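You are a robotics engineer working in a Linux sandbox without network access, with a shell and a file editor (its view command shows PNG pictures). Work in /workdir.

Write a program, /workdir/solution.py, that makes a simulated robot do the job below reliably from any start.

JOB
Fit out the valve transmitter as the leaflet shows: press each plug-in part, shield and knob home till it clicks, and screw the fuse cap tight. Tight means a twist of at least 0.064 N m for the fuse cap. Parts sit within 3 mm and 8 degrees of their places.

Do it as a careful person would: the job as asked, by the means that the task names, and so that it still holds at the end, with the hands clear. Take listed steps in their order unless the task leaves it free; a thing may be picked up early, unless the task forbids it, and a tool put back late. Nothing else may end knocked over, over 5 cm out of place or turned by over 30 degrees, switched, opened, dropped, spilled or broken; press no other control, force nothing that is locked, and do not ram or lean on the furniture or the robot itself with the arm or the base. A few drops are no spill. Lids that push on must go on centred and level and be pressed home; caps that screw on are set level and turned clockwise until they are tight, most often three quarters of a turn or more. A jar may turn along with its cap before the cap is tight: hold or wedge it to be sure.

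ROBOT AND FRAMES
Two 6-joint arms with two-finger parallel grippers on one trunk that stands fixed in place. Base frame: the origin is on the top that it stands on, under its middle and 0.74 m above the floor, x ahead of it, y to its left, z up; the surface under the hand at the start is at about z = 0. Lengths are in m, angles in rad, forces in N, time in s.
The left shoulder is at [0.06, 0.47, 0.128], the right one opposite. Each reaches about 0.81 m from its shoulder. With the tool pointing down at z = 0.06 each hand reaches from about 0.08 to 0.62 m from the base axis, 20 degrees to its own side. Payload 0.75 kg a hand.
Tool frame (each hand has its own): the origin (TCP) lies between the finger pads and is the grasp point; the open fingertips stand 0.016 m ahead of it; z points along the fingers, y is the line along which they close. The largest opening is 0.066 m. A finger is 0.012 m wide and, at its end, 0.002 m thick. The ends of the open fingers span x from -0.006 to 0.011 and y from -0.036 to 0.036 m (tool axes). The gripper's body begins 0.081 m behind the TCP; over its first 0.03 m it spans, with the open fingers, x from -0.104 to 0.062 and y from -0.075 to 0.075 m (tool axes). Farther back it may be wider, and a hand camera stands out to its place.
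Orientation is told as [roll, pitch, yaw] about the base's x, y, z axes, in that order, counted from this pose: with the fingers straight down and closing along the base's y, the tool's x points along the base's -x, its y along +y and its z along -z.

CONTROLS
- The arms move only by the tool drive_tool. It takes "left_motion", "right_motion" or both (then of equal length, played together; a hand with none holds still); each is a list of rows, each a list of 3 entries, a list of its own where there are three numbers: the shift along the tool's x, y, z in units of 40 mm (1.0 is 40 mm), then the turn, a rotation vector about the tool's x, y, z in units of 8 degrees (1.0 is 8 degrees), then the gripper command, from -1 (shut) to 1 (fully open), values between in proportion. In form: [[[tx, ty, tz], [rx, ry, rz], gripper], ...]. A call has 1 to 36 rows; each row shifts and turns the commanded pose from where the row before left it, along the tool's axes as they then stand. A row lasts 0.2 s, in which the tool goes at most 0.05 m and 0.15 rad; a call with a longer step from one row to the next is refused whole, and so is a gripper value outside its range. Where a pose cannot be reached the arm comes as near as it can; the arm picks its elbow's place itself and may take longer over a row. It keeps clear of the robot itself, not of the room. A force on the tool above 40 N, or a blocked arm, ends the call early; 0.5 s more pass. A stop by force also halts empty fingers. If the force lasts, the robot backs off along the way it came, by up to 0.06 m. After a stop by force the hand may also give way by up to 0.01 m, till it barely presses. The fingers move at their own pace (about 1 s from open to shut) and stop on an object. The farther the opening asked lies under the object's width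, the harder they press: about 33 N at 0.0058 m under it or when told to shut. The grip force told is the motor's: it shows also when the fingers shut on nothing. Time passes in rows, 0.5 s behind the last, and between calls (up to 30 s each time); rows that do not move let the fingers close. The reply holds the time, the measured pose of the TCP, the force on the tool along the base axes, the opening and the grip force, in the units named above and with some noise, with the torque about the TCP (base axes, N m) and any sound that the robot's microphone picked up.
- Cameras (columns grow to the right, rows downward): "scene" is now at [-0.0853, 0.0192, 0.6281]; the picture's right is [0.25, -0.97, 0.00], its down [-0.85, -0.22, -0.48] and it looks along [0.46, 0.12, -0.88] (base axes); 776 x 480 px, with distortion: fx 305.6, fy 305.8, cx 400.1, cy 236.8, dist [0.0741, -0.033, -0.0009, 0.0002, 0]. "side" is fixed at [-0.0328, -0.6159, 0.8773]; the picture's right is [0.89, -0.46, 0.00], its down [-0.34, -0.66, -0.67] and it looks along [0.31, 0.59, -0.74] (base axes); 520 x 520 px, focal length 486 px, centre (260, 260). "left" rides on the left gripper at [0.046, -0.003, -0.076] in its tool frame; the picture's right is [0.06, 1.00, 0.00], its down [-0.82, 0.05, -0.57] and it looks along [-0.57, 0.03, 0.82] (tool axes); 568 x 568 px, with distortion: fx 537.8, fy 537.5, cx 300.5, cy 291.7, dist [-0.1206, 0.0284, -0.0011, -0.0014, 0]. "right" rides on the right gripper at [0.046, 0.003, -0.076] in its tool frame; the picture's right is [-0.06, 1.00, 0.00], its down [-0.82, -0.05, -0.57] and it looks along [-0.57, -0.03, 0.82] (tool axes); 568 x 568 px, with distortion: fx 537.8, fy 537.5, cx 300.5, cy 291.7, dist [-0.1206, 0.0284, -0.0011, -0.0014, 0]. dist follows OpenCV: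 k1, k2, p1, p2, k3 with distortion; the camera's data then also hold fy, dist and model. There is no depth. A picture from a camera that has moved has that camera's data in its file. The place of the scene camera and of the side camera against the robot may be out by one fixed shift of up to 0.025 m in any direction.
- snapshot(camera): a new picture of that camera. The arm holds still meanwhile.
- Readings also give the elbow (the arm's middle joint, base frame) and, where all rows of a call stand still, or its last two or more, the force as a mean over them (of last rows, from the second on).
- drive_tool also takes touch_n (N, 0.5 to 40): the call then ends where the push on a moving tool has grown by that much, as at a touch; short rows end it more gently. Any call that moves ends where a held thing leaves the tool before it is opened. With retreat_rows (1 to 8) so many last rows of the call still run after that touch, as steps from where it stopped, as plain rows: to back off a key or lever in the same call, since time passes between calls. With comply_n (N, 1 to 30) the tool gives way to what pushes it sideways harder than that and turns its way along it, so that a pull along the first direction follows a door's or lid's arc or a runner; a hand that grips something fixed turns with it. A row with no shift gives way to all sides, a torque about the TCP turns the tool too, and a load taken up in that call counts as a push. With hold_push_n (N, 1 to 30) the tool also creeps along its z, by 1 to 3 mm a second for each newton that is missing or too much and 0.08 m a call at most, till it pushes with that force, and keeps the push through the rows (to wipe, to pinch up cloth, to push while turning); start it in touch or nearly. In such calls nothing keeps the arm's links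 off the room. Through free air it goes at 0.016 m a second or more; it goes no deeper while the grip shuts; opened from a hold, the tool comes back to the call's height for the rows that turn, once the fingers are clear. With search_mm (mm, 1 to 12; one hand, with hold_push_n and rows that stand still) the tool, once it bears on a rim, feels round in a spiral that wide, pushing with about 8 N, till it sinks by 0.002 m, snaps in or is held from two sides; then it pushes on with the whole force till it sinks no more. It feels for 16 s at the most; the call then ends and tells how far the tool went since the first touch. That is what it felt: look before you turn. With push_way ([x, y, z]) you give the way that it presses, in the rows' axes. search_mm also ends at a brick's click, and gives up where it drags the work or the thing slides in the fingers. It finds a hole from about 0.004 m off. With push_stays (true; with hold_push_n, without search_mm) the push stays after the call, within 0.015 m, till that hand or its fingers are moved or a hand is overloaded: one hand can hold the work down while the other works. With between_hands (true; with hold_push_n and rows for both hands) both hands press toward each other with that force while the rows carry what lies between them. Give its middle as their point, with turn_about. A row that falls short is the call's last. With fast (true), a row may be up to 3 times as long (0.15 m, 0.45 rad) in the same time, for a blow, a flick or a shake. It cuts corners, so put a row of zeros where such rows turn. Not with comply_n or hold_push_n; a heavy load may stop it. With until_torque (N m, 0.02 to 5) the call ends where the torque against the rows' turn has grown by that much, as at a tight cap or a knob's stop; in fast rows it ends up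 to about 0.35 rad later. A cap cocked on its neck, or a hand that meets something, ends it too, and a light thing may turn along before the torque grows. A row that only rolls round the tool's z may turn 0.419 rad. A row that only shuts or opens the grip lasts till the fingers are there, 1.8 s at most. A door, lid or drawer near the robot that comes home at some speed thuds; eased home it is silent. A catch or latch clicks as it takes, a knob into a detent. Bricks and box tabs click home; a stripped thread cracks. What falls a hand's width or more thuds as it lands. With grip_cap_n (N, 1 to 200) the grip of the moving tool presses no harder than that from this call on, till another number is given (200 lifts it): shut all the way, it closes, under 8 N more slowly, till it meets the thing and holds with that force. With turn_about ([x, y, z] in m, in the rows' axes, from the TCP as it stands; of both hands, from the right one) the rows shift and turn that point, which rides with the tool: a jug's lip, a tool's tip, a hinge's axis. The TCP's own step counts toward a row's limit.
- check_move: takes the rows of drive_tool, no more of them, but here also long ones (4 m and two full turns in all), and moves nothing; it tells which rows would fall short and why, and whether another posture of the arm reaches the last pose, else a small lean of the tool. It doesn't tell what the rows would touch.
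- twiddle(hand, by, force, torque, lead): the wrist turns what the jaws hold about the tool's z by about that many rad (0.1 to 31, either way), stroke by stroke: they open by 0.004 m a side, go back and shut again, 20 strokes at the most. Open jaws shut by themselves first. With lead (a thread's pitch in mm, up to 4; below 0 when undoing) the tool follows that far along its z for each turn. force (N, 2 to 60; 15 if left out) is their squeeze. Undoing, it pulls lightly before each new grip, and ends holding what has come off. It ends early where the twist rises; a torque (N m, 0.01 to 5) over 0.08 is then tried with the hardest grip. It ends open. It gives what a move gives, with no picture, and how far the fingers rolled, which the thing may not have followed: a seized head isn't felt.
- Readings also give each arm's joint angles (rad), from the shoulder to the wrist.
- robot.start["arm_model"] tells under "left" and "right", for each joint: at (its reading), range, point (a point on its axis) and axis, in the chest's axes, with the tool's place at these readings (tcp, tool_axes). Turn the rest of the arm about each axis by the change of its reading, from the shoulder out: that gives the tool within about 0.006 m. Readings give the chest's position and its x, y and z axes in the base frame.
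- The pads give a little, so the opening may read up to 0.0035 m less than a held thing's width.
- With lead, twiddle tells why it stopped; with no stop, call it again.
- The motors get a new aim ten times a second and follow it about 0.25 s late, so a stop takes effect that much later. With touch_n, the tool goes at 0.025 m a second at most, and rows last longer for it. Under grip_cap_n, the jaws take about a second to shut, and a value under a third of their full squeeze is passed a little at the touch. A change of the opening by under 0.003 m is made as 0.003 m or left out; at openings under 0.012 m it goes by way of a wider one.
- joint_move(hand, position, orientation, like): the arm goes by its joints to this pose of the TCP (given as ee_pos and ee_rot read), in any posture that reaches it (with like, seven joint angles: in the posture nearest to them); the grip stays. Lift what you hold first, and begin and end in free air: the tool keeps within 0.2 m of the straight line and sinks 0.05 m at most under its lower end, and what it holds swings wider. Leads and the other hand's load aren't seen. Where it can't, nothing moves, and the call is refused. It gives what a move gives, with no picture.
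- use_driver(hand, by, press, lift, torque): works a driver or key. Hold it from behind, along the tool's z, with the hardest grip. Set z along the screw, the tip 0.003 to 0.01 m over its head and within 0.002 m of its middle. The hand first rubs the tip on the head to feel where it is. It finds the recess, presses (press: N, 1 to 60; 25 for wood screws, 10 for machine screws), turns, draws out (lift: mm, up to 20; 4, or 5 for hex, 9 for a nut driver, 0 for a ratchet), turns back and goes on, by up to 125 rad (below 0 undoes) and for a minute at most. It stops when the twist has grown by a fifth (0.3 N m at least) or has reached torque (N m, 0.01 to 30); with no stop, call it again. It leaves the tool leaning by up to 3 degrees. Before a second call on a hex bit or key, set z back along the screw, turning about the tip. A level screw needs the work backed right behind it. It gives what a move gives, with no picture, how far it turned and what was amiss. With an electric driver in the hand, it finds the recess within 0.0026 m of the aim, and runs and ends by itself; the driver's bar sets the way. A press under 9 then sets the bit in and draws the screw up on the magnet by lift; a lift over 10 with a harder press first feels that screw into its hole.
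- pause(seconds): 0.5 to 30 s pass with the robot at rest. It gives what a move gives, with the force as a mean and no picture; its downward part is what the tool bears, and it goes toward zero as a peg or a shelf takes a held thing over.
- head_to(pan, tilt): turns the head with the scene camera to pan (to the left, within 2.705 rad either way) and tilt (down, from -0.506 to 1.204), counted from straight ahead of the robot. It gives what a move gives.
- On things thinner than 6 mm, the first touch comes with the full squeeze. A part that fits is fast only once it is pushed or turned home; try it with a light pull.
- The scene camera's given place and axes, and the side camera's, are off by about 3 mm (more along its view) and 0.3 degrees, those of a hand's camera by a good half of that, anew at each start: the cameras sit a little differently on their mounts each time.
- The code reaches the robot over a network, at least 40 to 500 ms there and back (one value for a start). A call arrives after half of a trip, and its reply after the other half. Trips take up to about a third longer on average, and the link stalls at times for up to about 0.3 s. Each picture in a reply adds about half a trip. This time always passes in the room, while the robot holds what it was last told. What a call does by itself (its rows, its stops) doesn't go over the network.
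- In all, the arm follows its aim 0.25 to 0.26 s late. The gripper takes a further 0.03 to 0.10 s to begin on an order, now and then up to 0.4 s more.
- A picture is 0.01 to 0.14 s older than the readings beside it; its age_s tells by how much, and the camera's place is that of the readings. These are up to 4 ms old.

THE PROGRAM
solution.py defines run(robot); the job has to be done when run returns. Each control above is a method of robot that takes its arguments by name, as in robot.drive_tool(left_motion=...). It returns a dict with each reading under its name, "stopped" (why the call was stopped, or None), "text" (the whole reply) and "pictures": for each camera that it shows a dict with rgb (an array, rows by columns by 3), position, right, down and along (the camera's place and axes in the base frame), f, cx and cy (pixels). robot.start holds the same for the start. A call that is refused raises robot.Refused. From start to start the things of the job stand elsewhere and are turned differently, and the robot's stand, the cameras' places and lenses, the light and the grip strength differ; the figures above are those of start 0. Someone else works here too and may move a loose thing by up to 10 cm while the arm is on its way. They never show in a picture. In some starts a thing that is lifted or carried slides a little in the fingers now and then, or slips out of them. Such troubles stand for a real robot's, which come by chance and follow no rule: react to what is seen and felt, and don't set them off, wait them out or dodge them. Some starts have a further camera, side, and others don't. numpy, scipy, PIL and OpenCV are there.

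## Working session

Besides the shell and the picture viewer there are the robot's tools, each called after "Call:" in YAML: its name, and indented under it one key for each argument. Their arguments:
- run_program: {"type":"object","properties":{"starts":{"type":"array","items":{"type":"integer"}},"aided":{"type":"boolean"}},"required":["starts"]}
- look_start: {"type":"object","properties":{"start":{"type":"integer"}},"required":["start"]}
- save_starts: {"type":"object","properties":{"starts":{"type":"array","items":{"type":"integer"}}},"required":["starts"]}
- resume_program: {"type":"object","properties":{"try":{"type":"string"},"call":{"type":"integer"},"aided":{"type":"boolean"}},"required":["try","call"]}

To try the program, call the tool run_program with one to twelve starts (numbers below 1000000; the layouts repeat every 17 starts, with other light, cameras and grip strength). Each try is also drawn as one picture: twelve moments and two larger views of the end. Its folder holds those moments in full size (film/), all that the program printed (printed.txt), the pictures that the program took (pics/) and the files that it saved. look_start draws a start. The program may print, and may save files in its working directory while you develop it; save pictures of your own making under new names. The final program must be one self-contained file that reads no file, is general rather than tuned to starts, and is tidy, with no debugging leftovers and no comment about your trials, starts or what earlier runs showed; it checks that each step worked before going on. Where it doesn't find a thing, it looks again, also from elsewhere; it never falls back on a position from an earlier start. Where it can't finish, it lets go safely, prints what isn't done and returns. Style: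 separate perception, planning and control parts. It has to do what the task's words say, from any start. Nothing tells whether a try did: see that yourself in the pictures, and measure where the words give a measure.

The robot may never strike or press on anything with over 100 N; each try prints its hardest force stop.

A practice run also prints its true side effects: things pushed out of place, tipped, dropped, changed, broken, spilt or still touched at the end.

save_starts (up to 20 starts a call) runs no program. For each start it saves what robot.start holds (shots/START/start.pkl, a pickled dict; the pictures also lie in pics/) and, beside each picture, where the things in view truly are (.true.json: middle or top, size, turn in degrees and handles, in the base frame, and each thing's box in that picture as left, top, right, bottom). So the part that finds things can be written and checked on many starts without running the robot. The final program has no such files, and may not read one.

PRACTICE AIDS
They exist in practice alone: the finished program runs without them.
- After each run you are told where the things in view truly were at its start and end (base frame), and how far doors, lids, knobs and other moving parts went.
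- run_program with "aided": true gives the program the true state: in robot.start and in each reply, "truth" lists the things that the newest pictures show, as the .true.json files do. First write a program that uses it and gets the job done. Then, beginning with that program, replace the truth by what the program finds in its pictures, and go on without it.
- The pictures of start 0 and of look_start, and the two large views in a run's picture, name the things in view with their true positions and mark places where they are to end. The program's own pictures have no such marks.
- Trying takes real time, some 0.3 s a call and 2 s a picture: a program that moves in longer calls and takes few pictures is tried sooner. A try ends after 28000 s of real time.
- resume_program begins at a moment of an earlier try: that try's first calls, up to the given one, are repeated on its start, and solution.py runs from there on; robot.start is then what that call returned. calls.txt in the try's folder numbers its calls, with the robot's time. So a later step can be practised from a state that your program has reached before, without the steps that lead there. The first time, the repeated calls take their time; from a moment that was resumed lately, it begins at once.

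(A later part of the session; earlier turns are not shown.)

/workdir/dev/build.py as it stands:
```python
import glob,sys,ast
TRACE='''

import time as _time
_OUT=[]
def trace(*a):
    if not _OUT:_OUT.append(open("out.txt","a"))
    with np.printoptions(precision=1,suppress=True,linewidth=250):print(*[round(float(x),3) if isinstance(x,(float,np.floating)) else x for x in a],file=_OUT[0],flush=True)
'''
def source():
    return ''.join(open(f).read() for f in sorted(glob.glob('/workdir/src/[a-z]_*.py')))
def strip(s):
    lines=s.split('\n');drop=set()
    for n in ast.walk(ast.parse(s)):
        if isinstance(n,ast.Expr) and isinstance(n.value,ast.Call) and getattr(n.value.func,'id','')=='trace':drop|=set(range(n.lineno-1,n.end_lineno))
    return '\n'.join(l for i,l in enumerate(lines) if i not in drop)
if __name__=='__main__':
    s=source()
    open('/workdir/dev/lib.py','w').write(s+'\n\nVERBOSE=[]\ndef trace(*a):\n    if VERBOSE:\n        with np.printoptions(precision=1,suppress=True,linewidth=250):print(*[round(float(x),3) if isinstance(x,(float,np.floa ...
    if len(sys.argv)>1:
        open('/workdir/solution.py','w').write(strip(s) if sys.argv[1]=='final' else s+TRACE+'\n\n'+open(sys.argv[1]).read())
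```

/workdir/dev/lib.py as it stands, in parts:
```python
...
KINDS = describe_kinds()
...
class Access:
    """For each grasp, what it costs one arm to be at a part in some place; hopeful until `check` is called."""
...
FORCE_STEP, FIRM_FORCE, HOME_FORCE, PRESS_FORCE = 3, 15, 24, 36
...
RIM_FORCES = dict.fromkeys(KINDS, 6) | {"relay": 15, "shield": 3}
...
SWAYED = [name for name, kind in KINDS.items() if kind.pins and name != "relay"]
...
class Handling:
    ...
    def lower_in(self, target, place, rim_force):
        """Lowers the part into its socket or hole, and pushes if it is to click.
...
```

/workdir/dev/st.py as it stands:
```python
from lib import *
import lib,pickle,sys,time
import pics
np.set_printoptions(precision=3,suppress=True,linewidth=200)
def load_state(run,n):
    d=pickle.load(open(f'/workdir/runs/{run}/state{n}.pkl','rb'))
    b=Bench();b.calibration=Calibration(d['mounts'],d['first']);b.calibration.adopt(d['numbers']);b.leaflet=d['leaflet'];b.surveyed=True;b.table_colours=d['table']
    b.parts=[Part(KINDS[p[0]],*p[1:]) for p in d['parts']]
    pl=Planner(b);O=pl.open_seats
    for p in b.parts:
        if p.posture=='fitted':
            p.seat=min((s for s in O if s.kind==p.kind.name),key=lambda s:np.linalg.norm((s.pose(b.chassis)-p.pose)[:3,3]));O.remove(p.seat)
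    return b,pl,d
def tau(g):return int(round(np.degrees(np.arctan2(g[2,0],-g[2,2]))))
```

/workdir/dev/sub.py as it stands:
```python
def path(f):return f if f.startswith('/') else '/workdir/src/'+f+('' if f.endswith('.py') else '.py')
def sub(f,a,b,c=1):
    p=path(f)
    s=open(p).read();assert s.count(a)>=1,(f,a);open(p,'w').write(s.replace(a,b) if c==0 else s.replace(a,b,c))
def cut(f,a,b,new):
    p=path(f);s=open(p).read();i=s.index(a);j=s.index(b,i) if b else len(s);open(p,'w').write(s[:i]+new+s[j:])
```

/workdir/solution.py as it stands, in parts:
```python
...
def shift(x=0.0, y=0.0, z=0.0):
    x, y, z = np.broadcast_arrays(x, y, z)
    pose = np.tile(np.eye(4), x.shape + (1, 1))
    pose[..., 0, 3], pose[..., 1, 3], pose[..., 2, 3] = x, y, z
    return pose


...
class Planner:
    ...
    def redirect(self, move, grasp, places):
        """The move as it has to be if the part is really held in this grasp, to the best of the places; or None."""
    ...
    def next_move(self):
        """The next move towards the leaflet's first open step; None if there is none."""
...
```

Call:
run_program:
  starts: [361,348,342,133]
  aided: true

```text
start 361: the program ran to its end; ended at 1413 s after 619 calls; force stops 0; side effects: none; picture: runs/056_start361/film.png
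truly, at the start (base frame, m): anode cooler middle [0.388, 0.265, 0.009], turned -55.0 degrees; anode cooler middle [0.123, 0.346, 0.009], turned 68.0 degrees; cartridge fuse middle [0.2, -0.262, 0.019], turned -118.0 degrees; output valve middle [0.454, 0.239, 0.018], turned 2.0 degrees; output valve middle [0.478, 0.356, 0.018], turned -37.0 degrees; tank coil middle [0.443, 0.053, 0.015], turned -178.0 degrees; antenna relay middle [0.138, 0.214, 0.014], turned -97.0 degrees; small valve middle [0.347, -0.143, 0.01], turned 2.0 degrees; valve shield middle [0.453, -0.038, 0.016], turned -93.0 degrees; small valve middle [0.279, -0.334, 0.011], turned 100.0 degrees; valve shield middle [0.366, -0.3, 0.016], turned -140.0 degrees; small valve middle [0.441, -0.199, 0.01], turned 89.0 degrees; valve shield middle [0.475, -0.417, 0.016], turned -76.0 degrees; red crystal middle [0.146, -0.085, 0.005], turned -175.0 degrees; yellow crystal middle [0.417, -0.409, 0.005], turned 6.0 degrees; blue crystal middle [0.455, -0.108, 0.005], turned -54.0 degrees
truly, at the end (base frame, m): anode cooler middle [0.388, 0.265, 0.009], turned -55.0 degrees; anode cooler middle [0.123, 0.346, 0.009], turned 68.0 degrees; cartridge fuse middle [0.2, -0.262, 0.019], turned -118.0 degrees; output valve middle [0.354, 0.058, 0.102], turned 27.0 degrees; output valve middle [0.354, -0.008, 0.102], turned 27.0 degrees; tank coil middle [0.354, -0.074, 0.084], turned 66.0 degrees; antenna relay middle [0.138, 0.214, 0.014], turned -97.0 degrees; small valve middle [0.292, 0.0, 0.077], turned -93.0 degrees; valve shield middle [0.453, -0.038, 0.016], turned -93.0 degrees; small valve middle [0.292, -0.058, 0.077], turned -169.0 degrees; valve shield middle [0.366, -0.3, 0.016], turned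 -140.0 degrees; small valve middle [0.292, 0.058, 0.077], turned -123.0 degrees; valve shield middle [0.475, -0.417, 0.016], turned -76.0 degrees; red crystal middle [0.146, -0.085, 0.005], turned -175.0 degrees; yellow crystal middle [0.417, -0.409, 0.005], turned 6.0 degrees; blue crystal middle [0.455, -0.108, 0.005], turned -54.0 degrees
Trying again: the coil has been moved.

start 348: the program ran to its end; ended at 1171 s after 553 calls; force stops 0; side effects: none; picture: runs/056_start348/film.png
truly, at the start (base frame, m): anode cooler middle [0.431, 0.451, 0.009], turned -179.0 degrees; anode cooler middle [0.463, 0.225, 0.009], turned 109.0 degrees; cartridge fuse middle [0.149, -0.264, 0.019], turned 62.0 degrees; output valve middle [0.208, 0.362, 0.018], turned -1.0 degrees; output valve middle [0.44, 0.355, 0.018], turned -86.0 degrees; tank coil middle [0.554, 0.259, 0.015], turned -180.0 degrees; antenna relay middle [0.315, 0.378, 0.014], turned 41.0 degrees; small valve middle [0.344, -0.419, 0.01], turned 74.0 degrees; valve shield middle [0.119, -0.141, 0.016], turned -75.0 degrees; small valve middle [0.474, -0.412, 0.01], turned 149.0 degrees; valve shield middle [0.561, -0.43, 0.016], turned -12.0 degrees; small valve middle [0.486, -0.514, 0.01], turned -114.0 degrees; valve shield middle [0.541, -0.34, 0.016], turned 171.0 degrees; red crystal middle [0.227, -0.258, 0.005], turned -39.0 degrees; yellow crystal middle [0.225, -0.331, 0.005], turned -31.0 degrees; blue crystal middle [0.237, -0.52, 0.005], turned 142.0 degrees
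truly, at the end (base frame, m): anode cooler middle [0.431, 0.451, 0.009], turned -179.0 degrees; anode cooler middle [0.463, 0.225, 0.009], turned 109.0 degrees; cartridge fuse middle [0.149, -0.264, 0.019], turned 62.0 degrees; output valve middle [0.404, -0.058, 0.102], turned 101.0 degrees; output valve middle [0.404, 0.008, 0.102], turned 112.0 degrees; tank coil middle [0.404, -0.124, 0.084], turned 162.0 degrees; antenna relay middle [0.315, 0.378, 0.014], turned 41.0 degrees; small valve middle [0.342, -0.108, 0.077], turned -79.0 degrees; valve shield middle [0.119, -0.141, 0.016], turned -75.0 degrees; small valve middle [0.342, 0.008, 0.077], turned -123.0 degrees; valve shield middle [0.561, -0.43, 0.016], turned -12.0 degrees; small valve middle [0.342, -0.05, 0.077], turned -138.0 degrees; valve shield middle [0.541, -0.34, 0.016], turned 171.0 degrees; red crystal middle [0.227, -0.258, 0.005], turned -39.0 degrees; yellow crystal middle [0.225, -0.331, 0.005], turned -31.0 degrees; blue crystal middle [0.237, -0.52, 0.005], turned 142.0 degrees

start 342: the program ran to its end; ended at 1384 s after 637 calls; force stops 0; side effects: none; picture: runs/056_start342/film.png
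truly, at the start (base frame, m): anode cooler middle [0.154, 0.082, 0.009], turned -42.0 degrees; anode cooler middle [0.102, 0.158, 0.009], turned -122.0 degrees; cartridge fuse middle [0.207, -0.072, 0.019], turned 34.0 degrees; output valve middle [0.512, 0.434, 0.018], turned -178.0 degrees; output valve middle [0.562, 0.27, 0.018], turned -4.0 degrees; tank coil middle [0.457, 0.177, 0.015], turned -170.0 degrees; antenna relay middle [0.225, 0.43, 0.014], turned -59.0 degrees; small valve middle [0.164, 0.003, 0.01], turned 92.0 degrees; valve shield middle [0.126, -0.31, 0.016], turned 107.0 degrees; small valve middle [0.539, -0.309, 0.01], turned 138.0 degrees; valve shield middle [0.479, -0.185, 0.016], turned 173.0 degrees; small valve middle [0.183, -0.118, 0.01], turned 87.0 degrees; valve shield middle [0.406, -0.298, 0.016], turned -160.0 degrees; red crystal middle [0.481, -0.268, 0.005], turned 84.0 degrees; yellow crystal middle [0.453, -0.353, 0.005], turned 81.0 degrees; blue crystal middle [0.495, -0.143, 0.005], turned 55.0 degrees
truly, at the end (base frame, m): anode cooler middle [0.154, 0.082, 0.009], turned -42.0 degrees; anode cooler middle [0.102, 0.158, 0.009], turned -122.0 degrees; cartridge fuse middle [0.207, -0.072, 0.019], turned 34.0 degrees; output valve middle [0.404, -0.058, 0.102], turned 27.0 degrees; output valve middle [0.404, 0.008, 0.102], turned 108.0 degrees; tank coil middle [0.404, -0.124, 0.084], turned 171.0 degrees; antenna relay middle [0.225, 0.43, 0.014], turned -59.0 degrees; small valve middle [0.342, -0.108, 0.077], turned -79.0 degrees; valve shield middle [0.126, -0.31, 0.016], turned 107.0 degrees; small valve middle [0.342, 0.008, 0.077], turned -138.0 degrees; valve shield middle [0.479, -0.185, 0.016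], turned 173.0 degrees; small valve middle [0.342, -0.05, 0.077], turned -138.0 degrees; valve shield middle [0.406, -0.298, 0.016], turned -160.0 degrees; red crystal middle [0.481, -0.268, 0.005], turned 84.0 degrees; yellow crystal middle [0.453, -0.353, 0.005], turned 81.0 degrees; blue crystal middle [0.495, -0.143, 0.005], turned 55.0 degrees

start 133: the program ran to its end; ended at 1377 s after 617 calls; force stops 0; side effects: none; picture: runs/056_start133/film.png
truly, at the start (base frame, m): anode cooler middle [0.431, 0.145, 0.009], turned -90.0 degrees; anode cooler middle [0.177, 0.433, 0.009], turned -83.0 degrees; cartridge fuse middle [0.379, -0.247, 0.019], turned -33.0 degrees; output valve middle [0.438, 0.372, 0.018], turned 3.0 degrees; output valve middle [0.294, 0.496, 0.018], turned -132.0 degrees; tank coil middle [0.509, 0.259, 0.015], turned -136.0 degrees; antenna relay middle [0.127, 0.203, 0.014], turned 170.0 degrees; small valve middle [0.449, 0.001, 0.01], turned -56.0 degrees; valve shield middle [0.391, -0.483, 0.016], turned -152.0 degrees; small valve middle [0.084, -0.07, 0.01], turned 27.0 degrees; valve shield middle [0.445, -0.078, 0.016], turned 85.0 degrees; small valve middle [0.495, -0.366, 0.01], turned -175.0 degrees; valve shield middle [0.411, -0.394, 0.016], turned 124.0 degrees; red crystal middle [0.237, -0.437, 0.005], turned -72.0 degrees; yellow crystal middle [0.309, -0.387, 0.005], turned 127.0 degrees; blue crystal middle [0.247, -0.39, 0.005], turned -106.0 degrees
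truly, at the end (base frame, m): anode cooler middle [0.177, 0.433, 0.009], turned -83.0 degrees; cartridge fuse middle [0.379, -0.247, 0.019], turned -33.0 degrees; output valve middle [0.354, -0.008, 0.102], turned 27.0 degrees; output valve middle [0.354, 0.058, 0.102], turned 11.0 degrees; tank coil middle [0.354, -0.074, 0.084], turned 86.0 degrees; antenna relay middle [0.127, 0.203, 0.014], turned 170.0 degrees; small valve middle [0.292, 0.0, 0.077], turned -124.0 degrees; valve shield middle [0.391, -0.483, 0.016], turned -152.0 degrees; small valve middle [0.292, -0.058, 0.077], turned -77.0 degrees; valve shield middle [0.445, -0.078, 0.016], turned 85.0 degrees; small valve middle [0.292, 0.058, 0.077], turned -109.0 degrees; valve shield middle [0.411, -0.394, 0.016], turned 124.0 degrees; red crystal middle [0.237, -0.437, 0.005], turned -72.0 degrees; yellow crystal middle [0.309, -0.387, 0.005], turned 127.0 degrees; blue crystal middle [0.247, -0.39, 0.005], turned -106.0 degrees; fuse cap middle [0.417, 0.262, 0.016], turned 91.0 degrees
```

```bash
cd /workdir; for d in runs/056_start*; do echo == $d; awk '/ sway/{s++} /^TRIAL/{print $0, "sw",s+0; s=0} /OUTCOME|TROUBLE|ADAPT|STOPPED|HEARD pop/{print $0,"sw",s+0; s=0}' $d/out.txt | cut -c1-150 | sed 's/  */ /g; s/TRIAL //; s/astray/ok/; s/ valve//; s/tilt/t/'; done
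```

```text
== runs/056_start133
coil new [-0.7 -0.4] ok 4.481 5 t 1 0.508 [ 1.3 2.3 -1. ] sw 0
coil new [ 0.8 -0.1] ok 2.936 5 t 1 0.16 [ 2.4 1.8 -1.7] sw 0
coil new [1. 1.1] ok 2.822 7 t 2 0.305 [ 2.5 1.9 -1.1] sw 0
coil old [1. 1.1] ok 2.999 5 t 2 0.353 [ 2.6 2.6 -1.3] sw 0
coil new [-0.4 -0.5] ok 6.658 4 t 2 0.347 [ 1.8 2.8 -1.9] sw 0
 OUTCOME home [352.2 -74.8 57. ] sw 0
output new [-0.9 -1.4] ok 6.413 8 t 1 0.405 [ 2. 1.3 -1.2] sw 0
output new [-0.5 -1.2] ok 5.578 4 t 1 0.403 [ 2.3 2.3 -0.6] sw 0
output new [-0.9 -1.6] ok 6.883 7 t 1 0.486 [ 2.2 1.4 -0.5] sw 0
output old [-0.9 -1.6] ok 8.302 6 t 0 0.571 [ 3. 1.3 -1.5] sw 0
output new [-0.8 0.1] ok 3.751 6 t 0 0.521 [ 1.9 2. -0.6] sw 0
 OUTCOME home [352.2 -8.8 59. ] sw 0
output new [-0.2 -1.2] ok 2.459 8 t 1 0.202 [ 3.1 1.8 -1.5] sw 0
output new [-0.7 -0.3] ok 2.767 5 t 1 0.324 [ 2.8 2. -1.4] sw 0
output new [0.7 2. ] ok 3.524 6 t 1 1.119 [ 3.4 2.2 -1.3] sw 0
output old [0.7 2. ] ok 4.213 5 t 1 0.672 [ 3.1 2. -1.6] sw 0
output new [-0.7 0. ] ok 5.581 4 t 1 0.387 [ 3.3 2.3 -1. ] sw 0
 OUTCOME home [352.2 57.2 59. ] sw 0
small new [-0.9 -0.6] ok 6.531 5 t 1 1.05 [ 2.5 0.2 -4.5] sw 0
small new [ 0.4 -0.3] ok 7.886 4 t 0 0.563 [ 1.7 0.9 -4.8] sw 0
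small new [ 0.7 -0.2] ok 6.357 6 t 1 0.398 [ 1. 0.5 -4.9] sw 0
small old [ 0.7 -0.2] ok 6.546 5 t 1 0.271 [ 1.6 1. -4.6] sw 0
small new [0.5 1.4] ok 6.881 6 t 3 0.745 [ 2.3 0.4 -4.7] sw 0
 OUTCOME home [290.2 57.2 56.5] sw 0
small new [0.2 0.2] ok 2.817 6 t 1 0.705 [ 1.4 -0.2 0.8] sw 0
small new [-0.9 -0. ] ok 3.927 6 t 0 0.593 [ 0.9 -0.2 1.2] sw 0
small new [-0.6 2.3] ok 7.454 8 t 2 0.518 [ 1.3 -0.2 0.3] sw 0
small old [-0.6 2.3] ok 7.058 4 t 2 0.336 [1.3 0.2 1.1] sw 0
small new [ 0.6 -0.3] ok 4.313 5 t 1 0.378 [ 1. -0.3 0.9] sw 0
 OUTCOME home [290.2 -0.8 56.5] sw 0
small new [-0.6 0.3] ok 7.7 7 t 0 0.405 [2.3 1.1 0.3] sw 0
small new [-0.9 -0.1] ok 6.75 4 t 1 0.277 [ 2.1 0.6 -0.2] sw 0
small new [-0.9 0.1] ok 3.97 8 t 1 0.169 [ 1.9 1.3 -1.1] sw 0
small old [-0.9 0.1] ok 5.671 6 t 1 1.247 [ 2.4 0.7 -0.3] sw 0
small new [-0.9 0.7] ok 3.287 7 t 1 1.142 [ 1.5 0.6 -0.2] sw 0
 OUTCOME home [290.2 -58.8 56.5] sw 0
== runs/056_start342
 ADAPT [ 1.7 -0.1 -2.6 0.5 4.9 -2.4] sw 0
coil new [-0.7 -0.4] ok 4.123 15 t 4 3.865 [-2.3 4.3 -2.2] sw 7
coil new [ 0.8 -0.1] ok 4.084 10 t 2 0.432 [-2. 3.8 -2. ] sw 2
coil new [1. 1.1] ok 4.742 9 t 3 1.05 [-1.7 3.6 -1.6] sw 0
coil old [1. 1.1] blocked 8.69 9 t 3 0.78 [-2. 3.5 -1.2] sw 0
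coil new [-0.4 -0.5] ok 8.132 9 t 3 0.455 [-2.4 3.6 -1.6] sw 0
 OUTCOME home [ 403. -125.7 57. ] sw 0
output new [-0.9 -1.4] ok 7.637 5 t 0 0.175 [ 0.7 2.3 -0.1] sw 0
output new [-0.5 -1.2] ok 7.693 6 t 1 0.698 [ 1.4 2.3 -0.2] sw 0
output new [-0.9 -1.6] ok 7.203 8 t 1 0.405 [ 1. 2.6 -1.4] sw 0
output old [-0.9 -1.6] ok 7.858 9 t 1 0.736 [ 0.8 1.7 -0.3] sw 0
output new [-0.8 0.1] ok 6.253 4 t 0 0.223 [ 1. 1.6 -0.7] sw 0
 OUTCOME home [403. -59.7 59. ] sw 0
output new [-0.2 -1.2] ok 7.342 6 t 2 0.345 [ 0.3 2.3 -1.1] sw 0
output new [-0.7 -0.3] ok 8.602 5 t 2 0.014 [ 0.6 1.4 -0.8] sw 0
output new [0.7 2. ] ok 2.619 7 t 2 0.49 [ 0.5 2.4 -0.6] sw 0
output old [0.7 2. ] ok 6.258 5 t 1 0.722 [ 0.4 2.1 -1.3] sw 0
output new [-0.7 0. ] ok 2.775 5 t 2 0.237 [ 0.1 1.8 -1.6] sw 0
 OUTCOME home [403. 6.3 59. ] sw 0
 ADAPT [ -3.7 -0.1 3.1 0.8 -42.3 3.2] sw 0
small new [-0.9 -0.6] ok 7.334 5 t 1 0.449 [ 1.9 2.4 -3.6] sw 0
small new [ 0.4 -0.3] ok 6.118 6 t 1 0.407 [ 2. 2.1 -3.4] sw 0
small new [ 0.7 -0.2] ok 8.728 6 t 2 1.669 [ 2.6 2.9 -3.9] sw 0
small old [ 0.7 -0.2] ok 5.153 6 t 1 0.53 [ 2.2 2.3 -3. ] sw 0
small new [0.5 1.4] ok 5.185 8 t 2 1.358 [ 1.9 3. -4.1] sw 2
 OUTCOME home [341. 6.3 56.5] sw 2
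small new [0.2 0.2] ok 5.032 4 t 0 0.35 [ 1.3 2.2 -1.1] sw 0
small new [-0.9 -0. ] ok 2.696 5 t 1 0.352 [ 1.8 2.6 -0.4] sw 0
small new [-0.6 2.3] ok 4.859 6 t 0 0.491 [ 1.3 1.7 -0.5] sw 0
small old [-0.6 2.3] ok 3.418 6 t 1 0.274 [ 0.3 1.9 -2.4] sw 0
small new [ 0.6 -0.3] ok 5.823 7 t 1 1.147 [ 0.8 1.6 -1.5] sw 0
 OUTCOME home [341. -51.7 56.5] sw 0
small new [-0.6 0.3] ok 7.141 4 t 1 0.308 [ 1.3 1.8 -0.5] sw 0
small new [-0.9 -0.1] ok 7.641 5 t 1 0.297 [1.4 2.3 0.2] sw 0
small new [-0.9 0.1] ok 6.242 7 t 1 0.201 [ 1.1 1.5 -0.4] sw 0
small old [-0.9 0.1] ok 7.574 4 t 1 0.488 [1.3 1.6 0.2] sw 0
small new [-0.9 0.7] ok 5.673 4 t 1 0.307 [ 0.8 1.8 -0.7] sw 0
 OUTCOME home [ 341. -109.7 56.5] sw 0
== runs/056_start348
coil new [-0.6 0.8] ok 6.058 14 t 4 3.245 [-3.1 3. -3. ] sw 7
coil new [ 0.4 -0.4] ok 4.401 6 t 2 0.257 [-2.8 3.2 -2.5] sw 0
coil new [-0.3 -1.1] ok 4.051 5 t 2 0.134 [-2.2 2.6 -2.3] sw 0
coil old [-0.3 -1.1] ok 4.403 5 t 3 0.142 [-3.1 2.8 -2.9] sw 0
coil new [0.4 0.8] ok 4.79 8 t 5 2.514 [-2.8 3.1 -2.5] sw 2
 OUTCOME home [ 403.4 -125.5 57. ] sw 0
output new [-0. 0.3] ok 2.693 7 t 0 0.105 [-1.1 2.4 -1.3] sw 0
output new [-0.4 -0.2] ok 2.268 5 t 0 0.187 [-0.1 2.3 -0.9] sw 0
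output new [0.1 1.3] ok 4.211 6 t 1 0.682 [-1. 2.6 -1.4] sw 0
output old [0.1 1.3] ok 5.087 5 t 1 0.798 [-0.1 2.4 -0.8] sw 0
output new [-1.3 0.1] ok 2.618 9 t 1 0.273 [-0.1 1.9 -1.3] sw 0
 OUTCOME home [403.6 -59.5 59. ] sw 0
output new [-0.1 -0.6] ok 2.396 5 t 1 0.197 [-0.2 1.2 -1.1] sw 0
output new [0.1 0.5] ok 2.76 5 t 2 0.155 [-1.2 2.2 -1.5] sw 0
output new [ 0.5 -0.5] ok 7.211 4 t 2 0.205 [-1. 2.1 -1.3] sw 0
output old [ 0.5 -0.5] ok 7.652 4 t 2 0.096 [-0.8 2.2 -1.4] sw 0
output new [ 0.1 -0.1] ok 7.83 4 t 2 0.157 [-0.7 1.6 -1. ] sw 0
 OUTCOME home [403.8 6.5 59. ] sw 0
small new [-0.5 -0.3] ok 2.249 5 t 0 1.097 [ 0. 0.2 -0.6] sw 0
small new [ 0.7 -0.5] ok 1.919 5 t 0 0.358 [-0.4 1. -0. ] sw 0
small new [0. 0.1] ok 7.417 4 t 1 0.348 [ 0.3 1.3 -0.4] sw 0
small old [0. 0.1] ok 2.042 5 t 1 0.375 [-0.1 0.9 -0.1] sw 0
small new [0.3 0.7] ok 7.677 4 t 1 0.192 [-0.3 0.2 0.1] sw 0
 OUTCOME home [341.8 6.7 56.5] sw 0
small new [-0.2 -0.5] ok 4.791 5 t 1 0.82 [-0.2 0.5 -0.4] sw 0
small new [1. 0.8] ok 7.412 4 t 1 0.422 [-1. 0.5 -0.3] sw 0
small new [-0.9 0.1] ok 5.323 5 t 1 0.744 [-0.9 0.8 -0.2] sw 0
small old [-0.9 0.1] ok 3.929 5 t 1 0.538 [-0.7 0.9 -0. ] sw 0
small new [0.3 0.9] ok 6.259 4 t 0 0.043 [-0.5 1.2 -0.1] sw 0
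 OUTCOME home [341.6 -51.3 56.5] sw 0
small new [ 1.2 -0.3] ok 7.737 4 t 1 0.323 [0.6 1.3 0.5] sw 0
small new [-0.1 -0.7] ok 2.577 5 t 1 0.252 [0.5 1.3 0.4] sw 0
small new [-1.2 0.2] ok 7.363 4 t 1 0.211 [0.4 1.6 0.1] sw 0
small old [-1.2 0.2] ok 3.105 5 t 1 0.203 [0.7 1.4 0.1] sw 0
small new [-0.6 -0.9] ok 7.56 4 t 1 0.254 [0.9 0.7 0.2] sw 0
 OUTCOME home [ 341.4 -109.3 56.5] sw 0
== runs/056_start361
TROUBLE the coil has been moved sw 0
coil new [-1. 0.1] ok 4.477 5 t 1 0.213 [ 0.9 2.1 -1.6] sw 0
coil new [-0.2 0.4] ok 3.633 5 t 1 0.543 [ 0.4 2.1 -2.7] sw 0
coil new [-0.8 -0.1] ok 5.615 5 t 1 0.355 [ 0.3 2.6 -1.8] sw 0
coil old [-0.8 -0.1] ok 3.534 5 t 1 0.355 [ 0.5 2.7 -2.8] sw 0
coil new [-0.6 0.1] ok 5.128 5 t 1 0.509 [ 0.1 2.5 -1.7] sw 0
 OUTCOME home [354.4 -74.3 57. ] sw 0
output new [-1.4 -0.5] ok 7.59 4 t 0 0.187 [-0.1 0.7 -1.4] sw 0
output new [-0.4 -0.8] ok 3.932 7 t 0 0.361 [-0.2 0.9 -1.4] sw 1
output new [-0.7 -0.9] ok 2.593 7 t 0 0.463 [ 0. 0.1 -1.5] sw 1
output old [-0.7 -0.9] ok 5.563 4 t 0 0.147 [-0.3 0.9 -1.4] sw 0
output new [-0.2 0.1] ok 2.34 5 t 0 0.228 [ 0.3 0.9 -1.8] sw 0
 OUTCOME home [354.5 -8.3 59. ] sw 0
output new [ 0.6 -0.7] ok 3.388 5 t 1 0.155 [ 0.5 1.4 -1.4] sw 0
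output new [0.7 0.5] ok 3.074 5 t 1 0.18 [-0.2 1.8 -0.9] sw 0
output new [0.6 0.2] ok 2.291 5 t 1 0.377 [ 0.3 1.2 -1.5] sw 0
output old [0.6 0.2] ok 2.255 5 t 0 0.685 [-0. 1.8 -1.1] sw 0
output new [0.8 1. ] ok 2.224 5 t 0 0.516 [ 0.3 1.7 -0.9] sw 0
 OUTCOME home [354.6 57.7 59. ] sw 0
small new [-0. 1.1] ok 7.278 4 t 1 0.542 [-0.4 -0.4 1.3] sw 0
small new [-1.4 -1.4] ok 2.728 5 t 1 0.253 [-1.2 -0.5 1.1] sw 0
small new [-0.2 0.3] ok 7.411 4 t 1 0.419 [-0.8 -1.1 0.7] sw 0
small old [-0.2 0.3] ok 6.206 5 t 1 0.441 [-0.7 -0.4 0.8] sw 0
small new [0.1 0.4] ok 6.502 5 t 1 0.078 [-1. -0.7 -0. ] sw 0
 OUTCOME home [292.6 57.8 56.5] sw 0
small new [ 0.4 -1.5] ok 3.483 5 t 0 0.407 [-0.2 -0. -1.8] sw 0
small new [ 0. -0.7] ok 6.705 5 t 1 0.28 [-0.5 -0.4 -2.5] sw 0
small new [0.6 0.2] ok 3.482 5 t 1 0.06 [-0.3 0.3 -1.8] sw 0
small old [0.6 0.2] ok 6.806 4 t 1 0.319 [-0.3 0.4 -1.5] sw 0
small new [-0.5 0.5] ok 3.365 5 t 1 0.33 [-1. 0.5 -1.9] sw 0
 OUTCOME home [292.5 -0.2 56.5] sw 0
small new [-0.7 -0.1] ok 6.88 4 t 0 0.529 [-0.7 0.5 -0.4] sw 0
small new [-0. -0.3] ok 6.743 4 t 0 0.48 [ 0.1 0.1 -0. ] sw 0
small new [-0.9 -0.4] ok 1.988 7 t 1 0.267 [-0.2 0.5 -0.2] sw 0
small old [-0.9 -0.4] ok 5.938 4 t 1 0.265 [-0.3 0.3 0.1] sw 0
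small new [-0.6 0.3] ok 6.738 6 t 1 0.589 [-0.4 0.3 -0.2] sw 0
 OUTCOME home [292.4 -58.2 56.5] sw 0
```

```bash
cd /workdir && for f in 053_start348 056_start133; do echo == $f; awk '/^STEP .* small valve/{f=1} f{print} /OUTCOME|TRIAL/{if(f)exit}' runs/$f/out.txt | grep -v -E "settle|^travel" | cut -c1-200 | sed 's/  */ /g; s/array//g'; done; sed -n '/^def track/,/^def /p' src/i_detect.py;  sed -n '/^def valve_outline/,/^def /p' src/e_parts.py
```

```text
== 053_start348
STEP 5 small valve #279 clicks 0
MOVE #279 t=679.0 small valve lying [ 471.3 -416. 10.4] right tau 40 [10. 0. 30.9] -> fitted [341.6 6.7 56.5] cost 11.716 37.0 37.0 cpu 133
 track [33.6 38.9 33.8 39.3] [([-0.3, -0.8, -1.2]), ([0.8, 0.6, 0.1]), ([ 6.6, 12.1, -6. ]), ([ 7.5, 12.5, -2.5])]
 before grasp 0.336 0.672 [ -0.2 -0.7 0.8 -20.6 1. 0. ]
 way round small valve -0.051 0.67 0.784
 shut 19.5 21.0 [ 0.3 0.1 -0.3] [ 0.4 0.1 -0.1]
 in hand 0.316 [ 0.1 0. 1.1 -0.6 -0.8 -0. ]
 in hand 0.308 [ 0.2 0.1 1. 0.6 -0.7 -0. ]
 slide 0.0 [0. 0.] 0.173 0.173 0.173 down [0.8 0.6]
 in hand 0.359 [ 0.3 0.1 0.7 -1.8 -0.7 -0. ]
 slide 0.0 [0. 0.] 0.082 0.082 0.112 down [-0.6 0.8]
 in hand 0.363 [ 0.4 -0.1 0.8 0. -0.5 0. ]
 ADAPT [-1. -0. 2.9 -2.2 2.3 -1.1]
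 slide 0.0 [0. 0.] 0.13 0.13 0.148 down [0.8 0.6]
 in hand 0.364 [ 0.4 -0.1 0.8 -1.1 0.8 0. ]
 let go
MOVE #307 t=752.6 small valve lying [ 456. -412. 10.5] right tau 40 [10. 0. 30.9] -> fitted [341.6 6.7 56.5] cost 11.619 37.0 37.0 cpu 144
 track [45. 47.5 48.9 46.7] [([0. , 0.2, 0.4]), ([ 3.8, -5.9, -0.1]), ([ 3.9, -6.4, 1.3]), ([ 4.1, -5.7, -2.1])]
 before grasp 0.45 0.937 [-0.6 0.3 0.2 7. 0.3 -0. ]
 way round small valve 0.206 0.927 0.637
 shut 19.5 21.0 [ 0.4 -0.3 0. ] [-0.5 -0. -0.3]
 in hand 0.314 [ 1. 0.3 0. 1.6 -0.5 -0. ]
 in hand 0.4 [ 1.2 0.3 0.4 -0.4 0.3 -0. ]
 slide 0.0 [0. 0.] 0.209 0.209 0.219 down [0.8 0.6]
 in hand 0.43 [ 0.6 -0. 0.8 0.5 0.6 0. ]
 slide 0.0 [0. 0.] 0.143 0.143 0.15 down [-0.6 0.8]
 in hand 0.49 [ 0. -0.1 0.6 -2.3 1. 0. ]
 chassis [-0.2 0.1] 0.792 184
 hover [-0.6 0.4 14.8 -0. 6.6 -4. ]
 sink 0 [-0.8 0.1 14.6 -0.3 6.8 5.1] [-1.9 -4.2 5.7]
 sink 3 [ 0.4 0.2 11.3 0.1 3.8 1.9] [0.7 3.6 2.5]
 sink 3 [ 0.5 0. 8.5 0.5 -0.2 -0.1] [0.4 2.3 5.4]
 sink 3 [-0.1 0.2 8.5 0.3 5. 0.6] [-0.1 0.8 7.6]
 sink 6 [-0.2 0.1 8.4 1.8 5. 1.3] [-0.1 0.9 10.2]
 OUTCOME blocked [341.6 6.7 56.5]
== 056_start133
STEP 16 small valve #334 clicks 0
MOVE #334 t=784.0 small valve lying [ 493.4 -369.6 9.8] right tau 40 [10. 0. 30.9] -> fitted [290.2 57.2 56.5] cost 11.895 37.0 37.0 cpu 118
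 track [35.9 42.2 42.2 41.6] [([-0.2, 0.4, 0.5]), ([-0.6, 3.7, -0.6]), ([-0.9, 4.6, -1.8]), ([-0.4, 2.1, 1.6])]
 before grasp 0.422 0.893 [ 0. 0. -3.7 -9.7 -2.4 0. ]
 TRUE pre #337 [ 2.6 -3.3 0.2] (90, -175.0) 90.371
 track [35.9 42.2 42.2 41.6] [([-0.2, 0.4, 0.5]), ([-0.6, 3.7, -0.6]), ([-0.9, 4.6, -1.8]), ([-0.4, 2.1, 1.6])]
 track [41.1 41.4 40.8 38.8] [([ 0.2, -0.7, -1.6]), ([ 0.2, -0.9, -1.7]), ([ 0.2, -0.7, -3.2]), ([ 0.2, -0.9, -5. ])]
 track [42. 42.2 41.5 40.3] [([-0.1, 0.6, -0.6]), ([-0.1, 0.5, -0.6]), ([-0.1, 0.6, -1.6]), ([0. , 0.5, 0.5])]
 way round small valve 0.527 1.01 0.901
 examine small valve 1.01 3
 shut 19.4 21.0 [-0.7 0.6 -0.2] [-1.3 -0.1 -0.6]
 in hand 0.324 [ 0.2 -0.1 1.1 -0.2 -2. 0. ]
 in hand 0.267 [ 0.4 0.3 0.8 -3.5 0.8 -0. ]
 TRUE ref #350 [ 2.1 2.4 -0.2] (90, -174.0) 90.592
 slide 0.0 [0. 0.] 0.203 0.203 0.203 down [0.8 0.6]
 in hand 0.342 [ 0.3 0.1 0.7 -0.7 -1.7 -0. ]
 TRUE held #352 [1.8 1.8 0.3] (90, -175.0) 90.536
 slide 0.0 [0. 0.] 0.07 0.07 0.126 down [-0.6 0.8]
 in hand 0.334 [ 0.7 -0.1 0.4 -0.3 -0.3 0. ]
 TRUE held #354 [ 1.3 -0.4 -5.6] (0, -109.0) 0.207
 chassis [0.2 0.2] 0.78 161
 hover [ 0.2 -0.6 13.1 -2.4 1.2 3.9]
 sink 0 [-0.6 0. 9.1 2.4 8.2 -4. ] [ 2.4 1.5 -3.7]
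 sink 0 [-1. 0.6 6.2 0.9 9.2 -0.7] [ 0. -1.7 0.9]
 slide 0.0 [0. 0.] 0.306 0.306 0.306 down [-0.7 0.8]
 in hand 0.333 [ 0.1 0. 0.1 -1. 5.1 -0. ]
 TRUE held #361 [ 2.5 0.2 -4.5] (1, -109.0) 1.05
TRIAL small valve new [-0.9 -0.6] astray 6.531 5 tilt 1 1.05 [ 2.5 0.2 -4.5]
def track(picture, part, screens):
    """Measures a part near where it is expected, unless it has clearly slid; gives its pose and edge evidence."""
    kind, middle, results = part.kind, shift(*part.middle), []
    for index, guess in enumerate([part.pose] + slid_guesses(picture, part, screens)):
        prior = pose_prior(kind, guess, middle, IN_RACK if part.posture == "racked" else ON_TABLE)
        widths = (2, 1.4, 1) if index else (4, 3, 2, 1.4, 1)
        seen = fit_views([picture], kind.outline, guess, prior, widths, screens)[1][0]
        evidence = mean_evidence(picture, kind.outline, seen, screens)
        results.append((evidence - 0.06 * bool(index), seen, evidence))
    trace("   track", np.array([r[2] for r in results]) * 100, [to_vector(inverse(middle) @ r[1] @ inverse(part.pose) @ middle)[[0, 1, 5]] * (1e3, 1e3, 57) for r in results])
    return max(results, key=lambda result: result[0])[1:]


def relocate(part, pictures, screens):
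def valve_outline(profile, circles, cores, plate):
    radius, bottom, top = plate
    outline = turned_outline(profile, circles, cores + [plate])
    outline.flank(0, 0, (radius, bottom + 2), (radius, top - 2), int((top - bottom) / 4))
    return outline


def can_outline(half_x, half_y, height, seam=None):
```

```bash
cd /workdir && export OMP_NUM_THREADS=1 OPENBLAS_NUM_THREADS=1 && cat > tmp/e.py <<'EOF'
import sys;sys.path.insert(0,'dev')
from sub import sub
sub('u_handle','''if seat and self.kind.name in SWAYED and not is_down and''','''if seat and self.kind.is_flat and not is_down and''')
sub('u_handle','''SWAYED = [name for name, kind in KINDS.items() if kind.pins and name != "relay"]
''','')
sub('u_handle','''            outcome = self.lower_in(aim, place, RIM_FORCES[self.kind.name] + FORCE_STEP * (misses > 0))
''','''            outcome = self.lower_in(aim, place, self.rim_force(misses))
''')
sub('u_handle','''    def chassis_error(self, picture):''','''    def rim_force(self, misses):
        """The most push for a part that does not seem to be past its rim, after so many tries."""
        if self.kind.name == "small valve" and misses == 1:
            return FIRM_FORCE + FORCE_STEP      # it can slide in the fingers unseen, and so be at its latch already
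        return RIM_FORCES[self.kind.name] + FORCE_STEP * (misses > 0)

    def chassis_error(self, picture):''')
sub('p_routes','''        options = [(Access(space, move.part.kind, replace(place, lowest=place.lowest - 0.0015), grasps, self.setbacks), place)
                   for place in places]     # the room that the plan left under the fingers may now be used
''','''        places = [replace(place, lowest=min(place.lowest, place.seat.depth + 0.0005)) if place.seat else place
                  for place in places]      # the room that the plan left under the fingers may now be used
        options = [(Access(space, move.part.kind, place, grasps, self.setbacks), place) for place in places]
''')
EOF
python tmp/e.py; grep -n "lowest" src/*.py | cut -c1-170
```

```text
src/o_grasps.py:69:    """Tool poses, tilted by various amounts, with the lowest edge of the fingertips at the origin; and the tilts."""
src/o_grasps.py:101:    lowest = (move_points(tools, balls[:, :3])[..., Z] - balls[:, 3]).min(1)
src/o_grasps.py:102:    return shift(*part.middle[:2], 0.0025 - lowest) @ tools
src/o_grasps.py:129:    lowest: float = -1.0        # the least height on the part that the fingers may reach down to
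src/o_grasps.py:155:        usable = (np.abs(closing) < place.slant) & (pointing < 0.05) & (corners[..., Z].min(1) > place.lowest)[:, None]
src/p_routes.py:62:        lowest = seat.depth + 0.002 if KINDS[seat.kind].pins or seat.kind == "fuse" else 0.002
src/p_routes.py:63:        return Place(seat.pose(self.bench.chassis), "fitted", seat.lift, lowest, seat=seat)
src/p_routes.py:148:        places = [replace(place, lowest=min(place.lowest, place.seat.depth + 0.0005)) if place.seat else place
```

```bash
cd /workdir && export OMP_NUM_THREADS=1 OPENBLAS_NUM_THREADS=1 && python dev/build.py final && python tmp/lint.py; cp solution.py tmp/final_c.py; rm -rf bak/src_057; cp -r src bak/src_057; python dev/build.py dev/job.py; cd dev; python - <<'EOF'
from st import *
b,pl,d=load_state('055_start361',5)
m=pl.next_move()
for dz,dx in((0,0),(3.2,-2.3),(5,-3)):
    r=pl.redirect(m,m.grasp@shift(dx*1e-3,0,dz*1e-3),[m.place]);print(r and (r.place.posture,r.place.lowest))
EOF
```

```text
attrs never read set()
3399 lines
('fitted', 0.011000000000000001)
('fitted', 0.011000000000000001)
None
```

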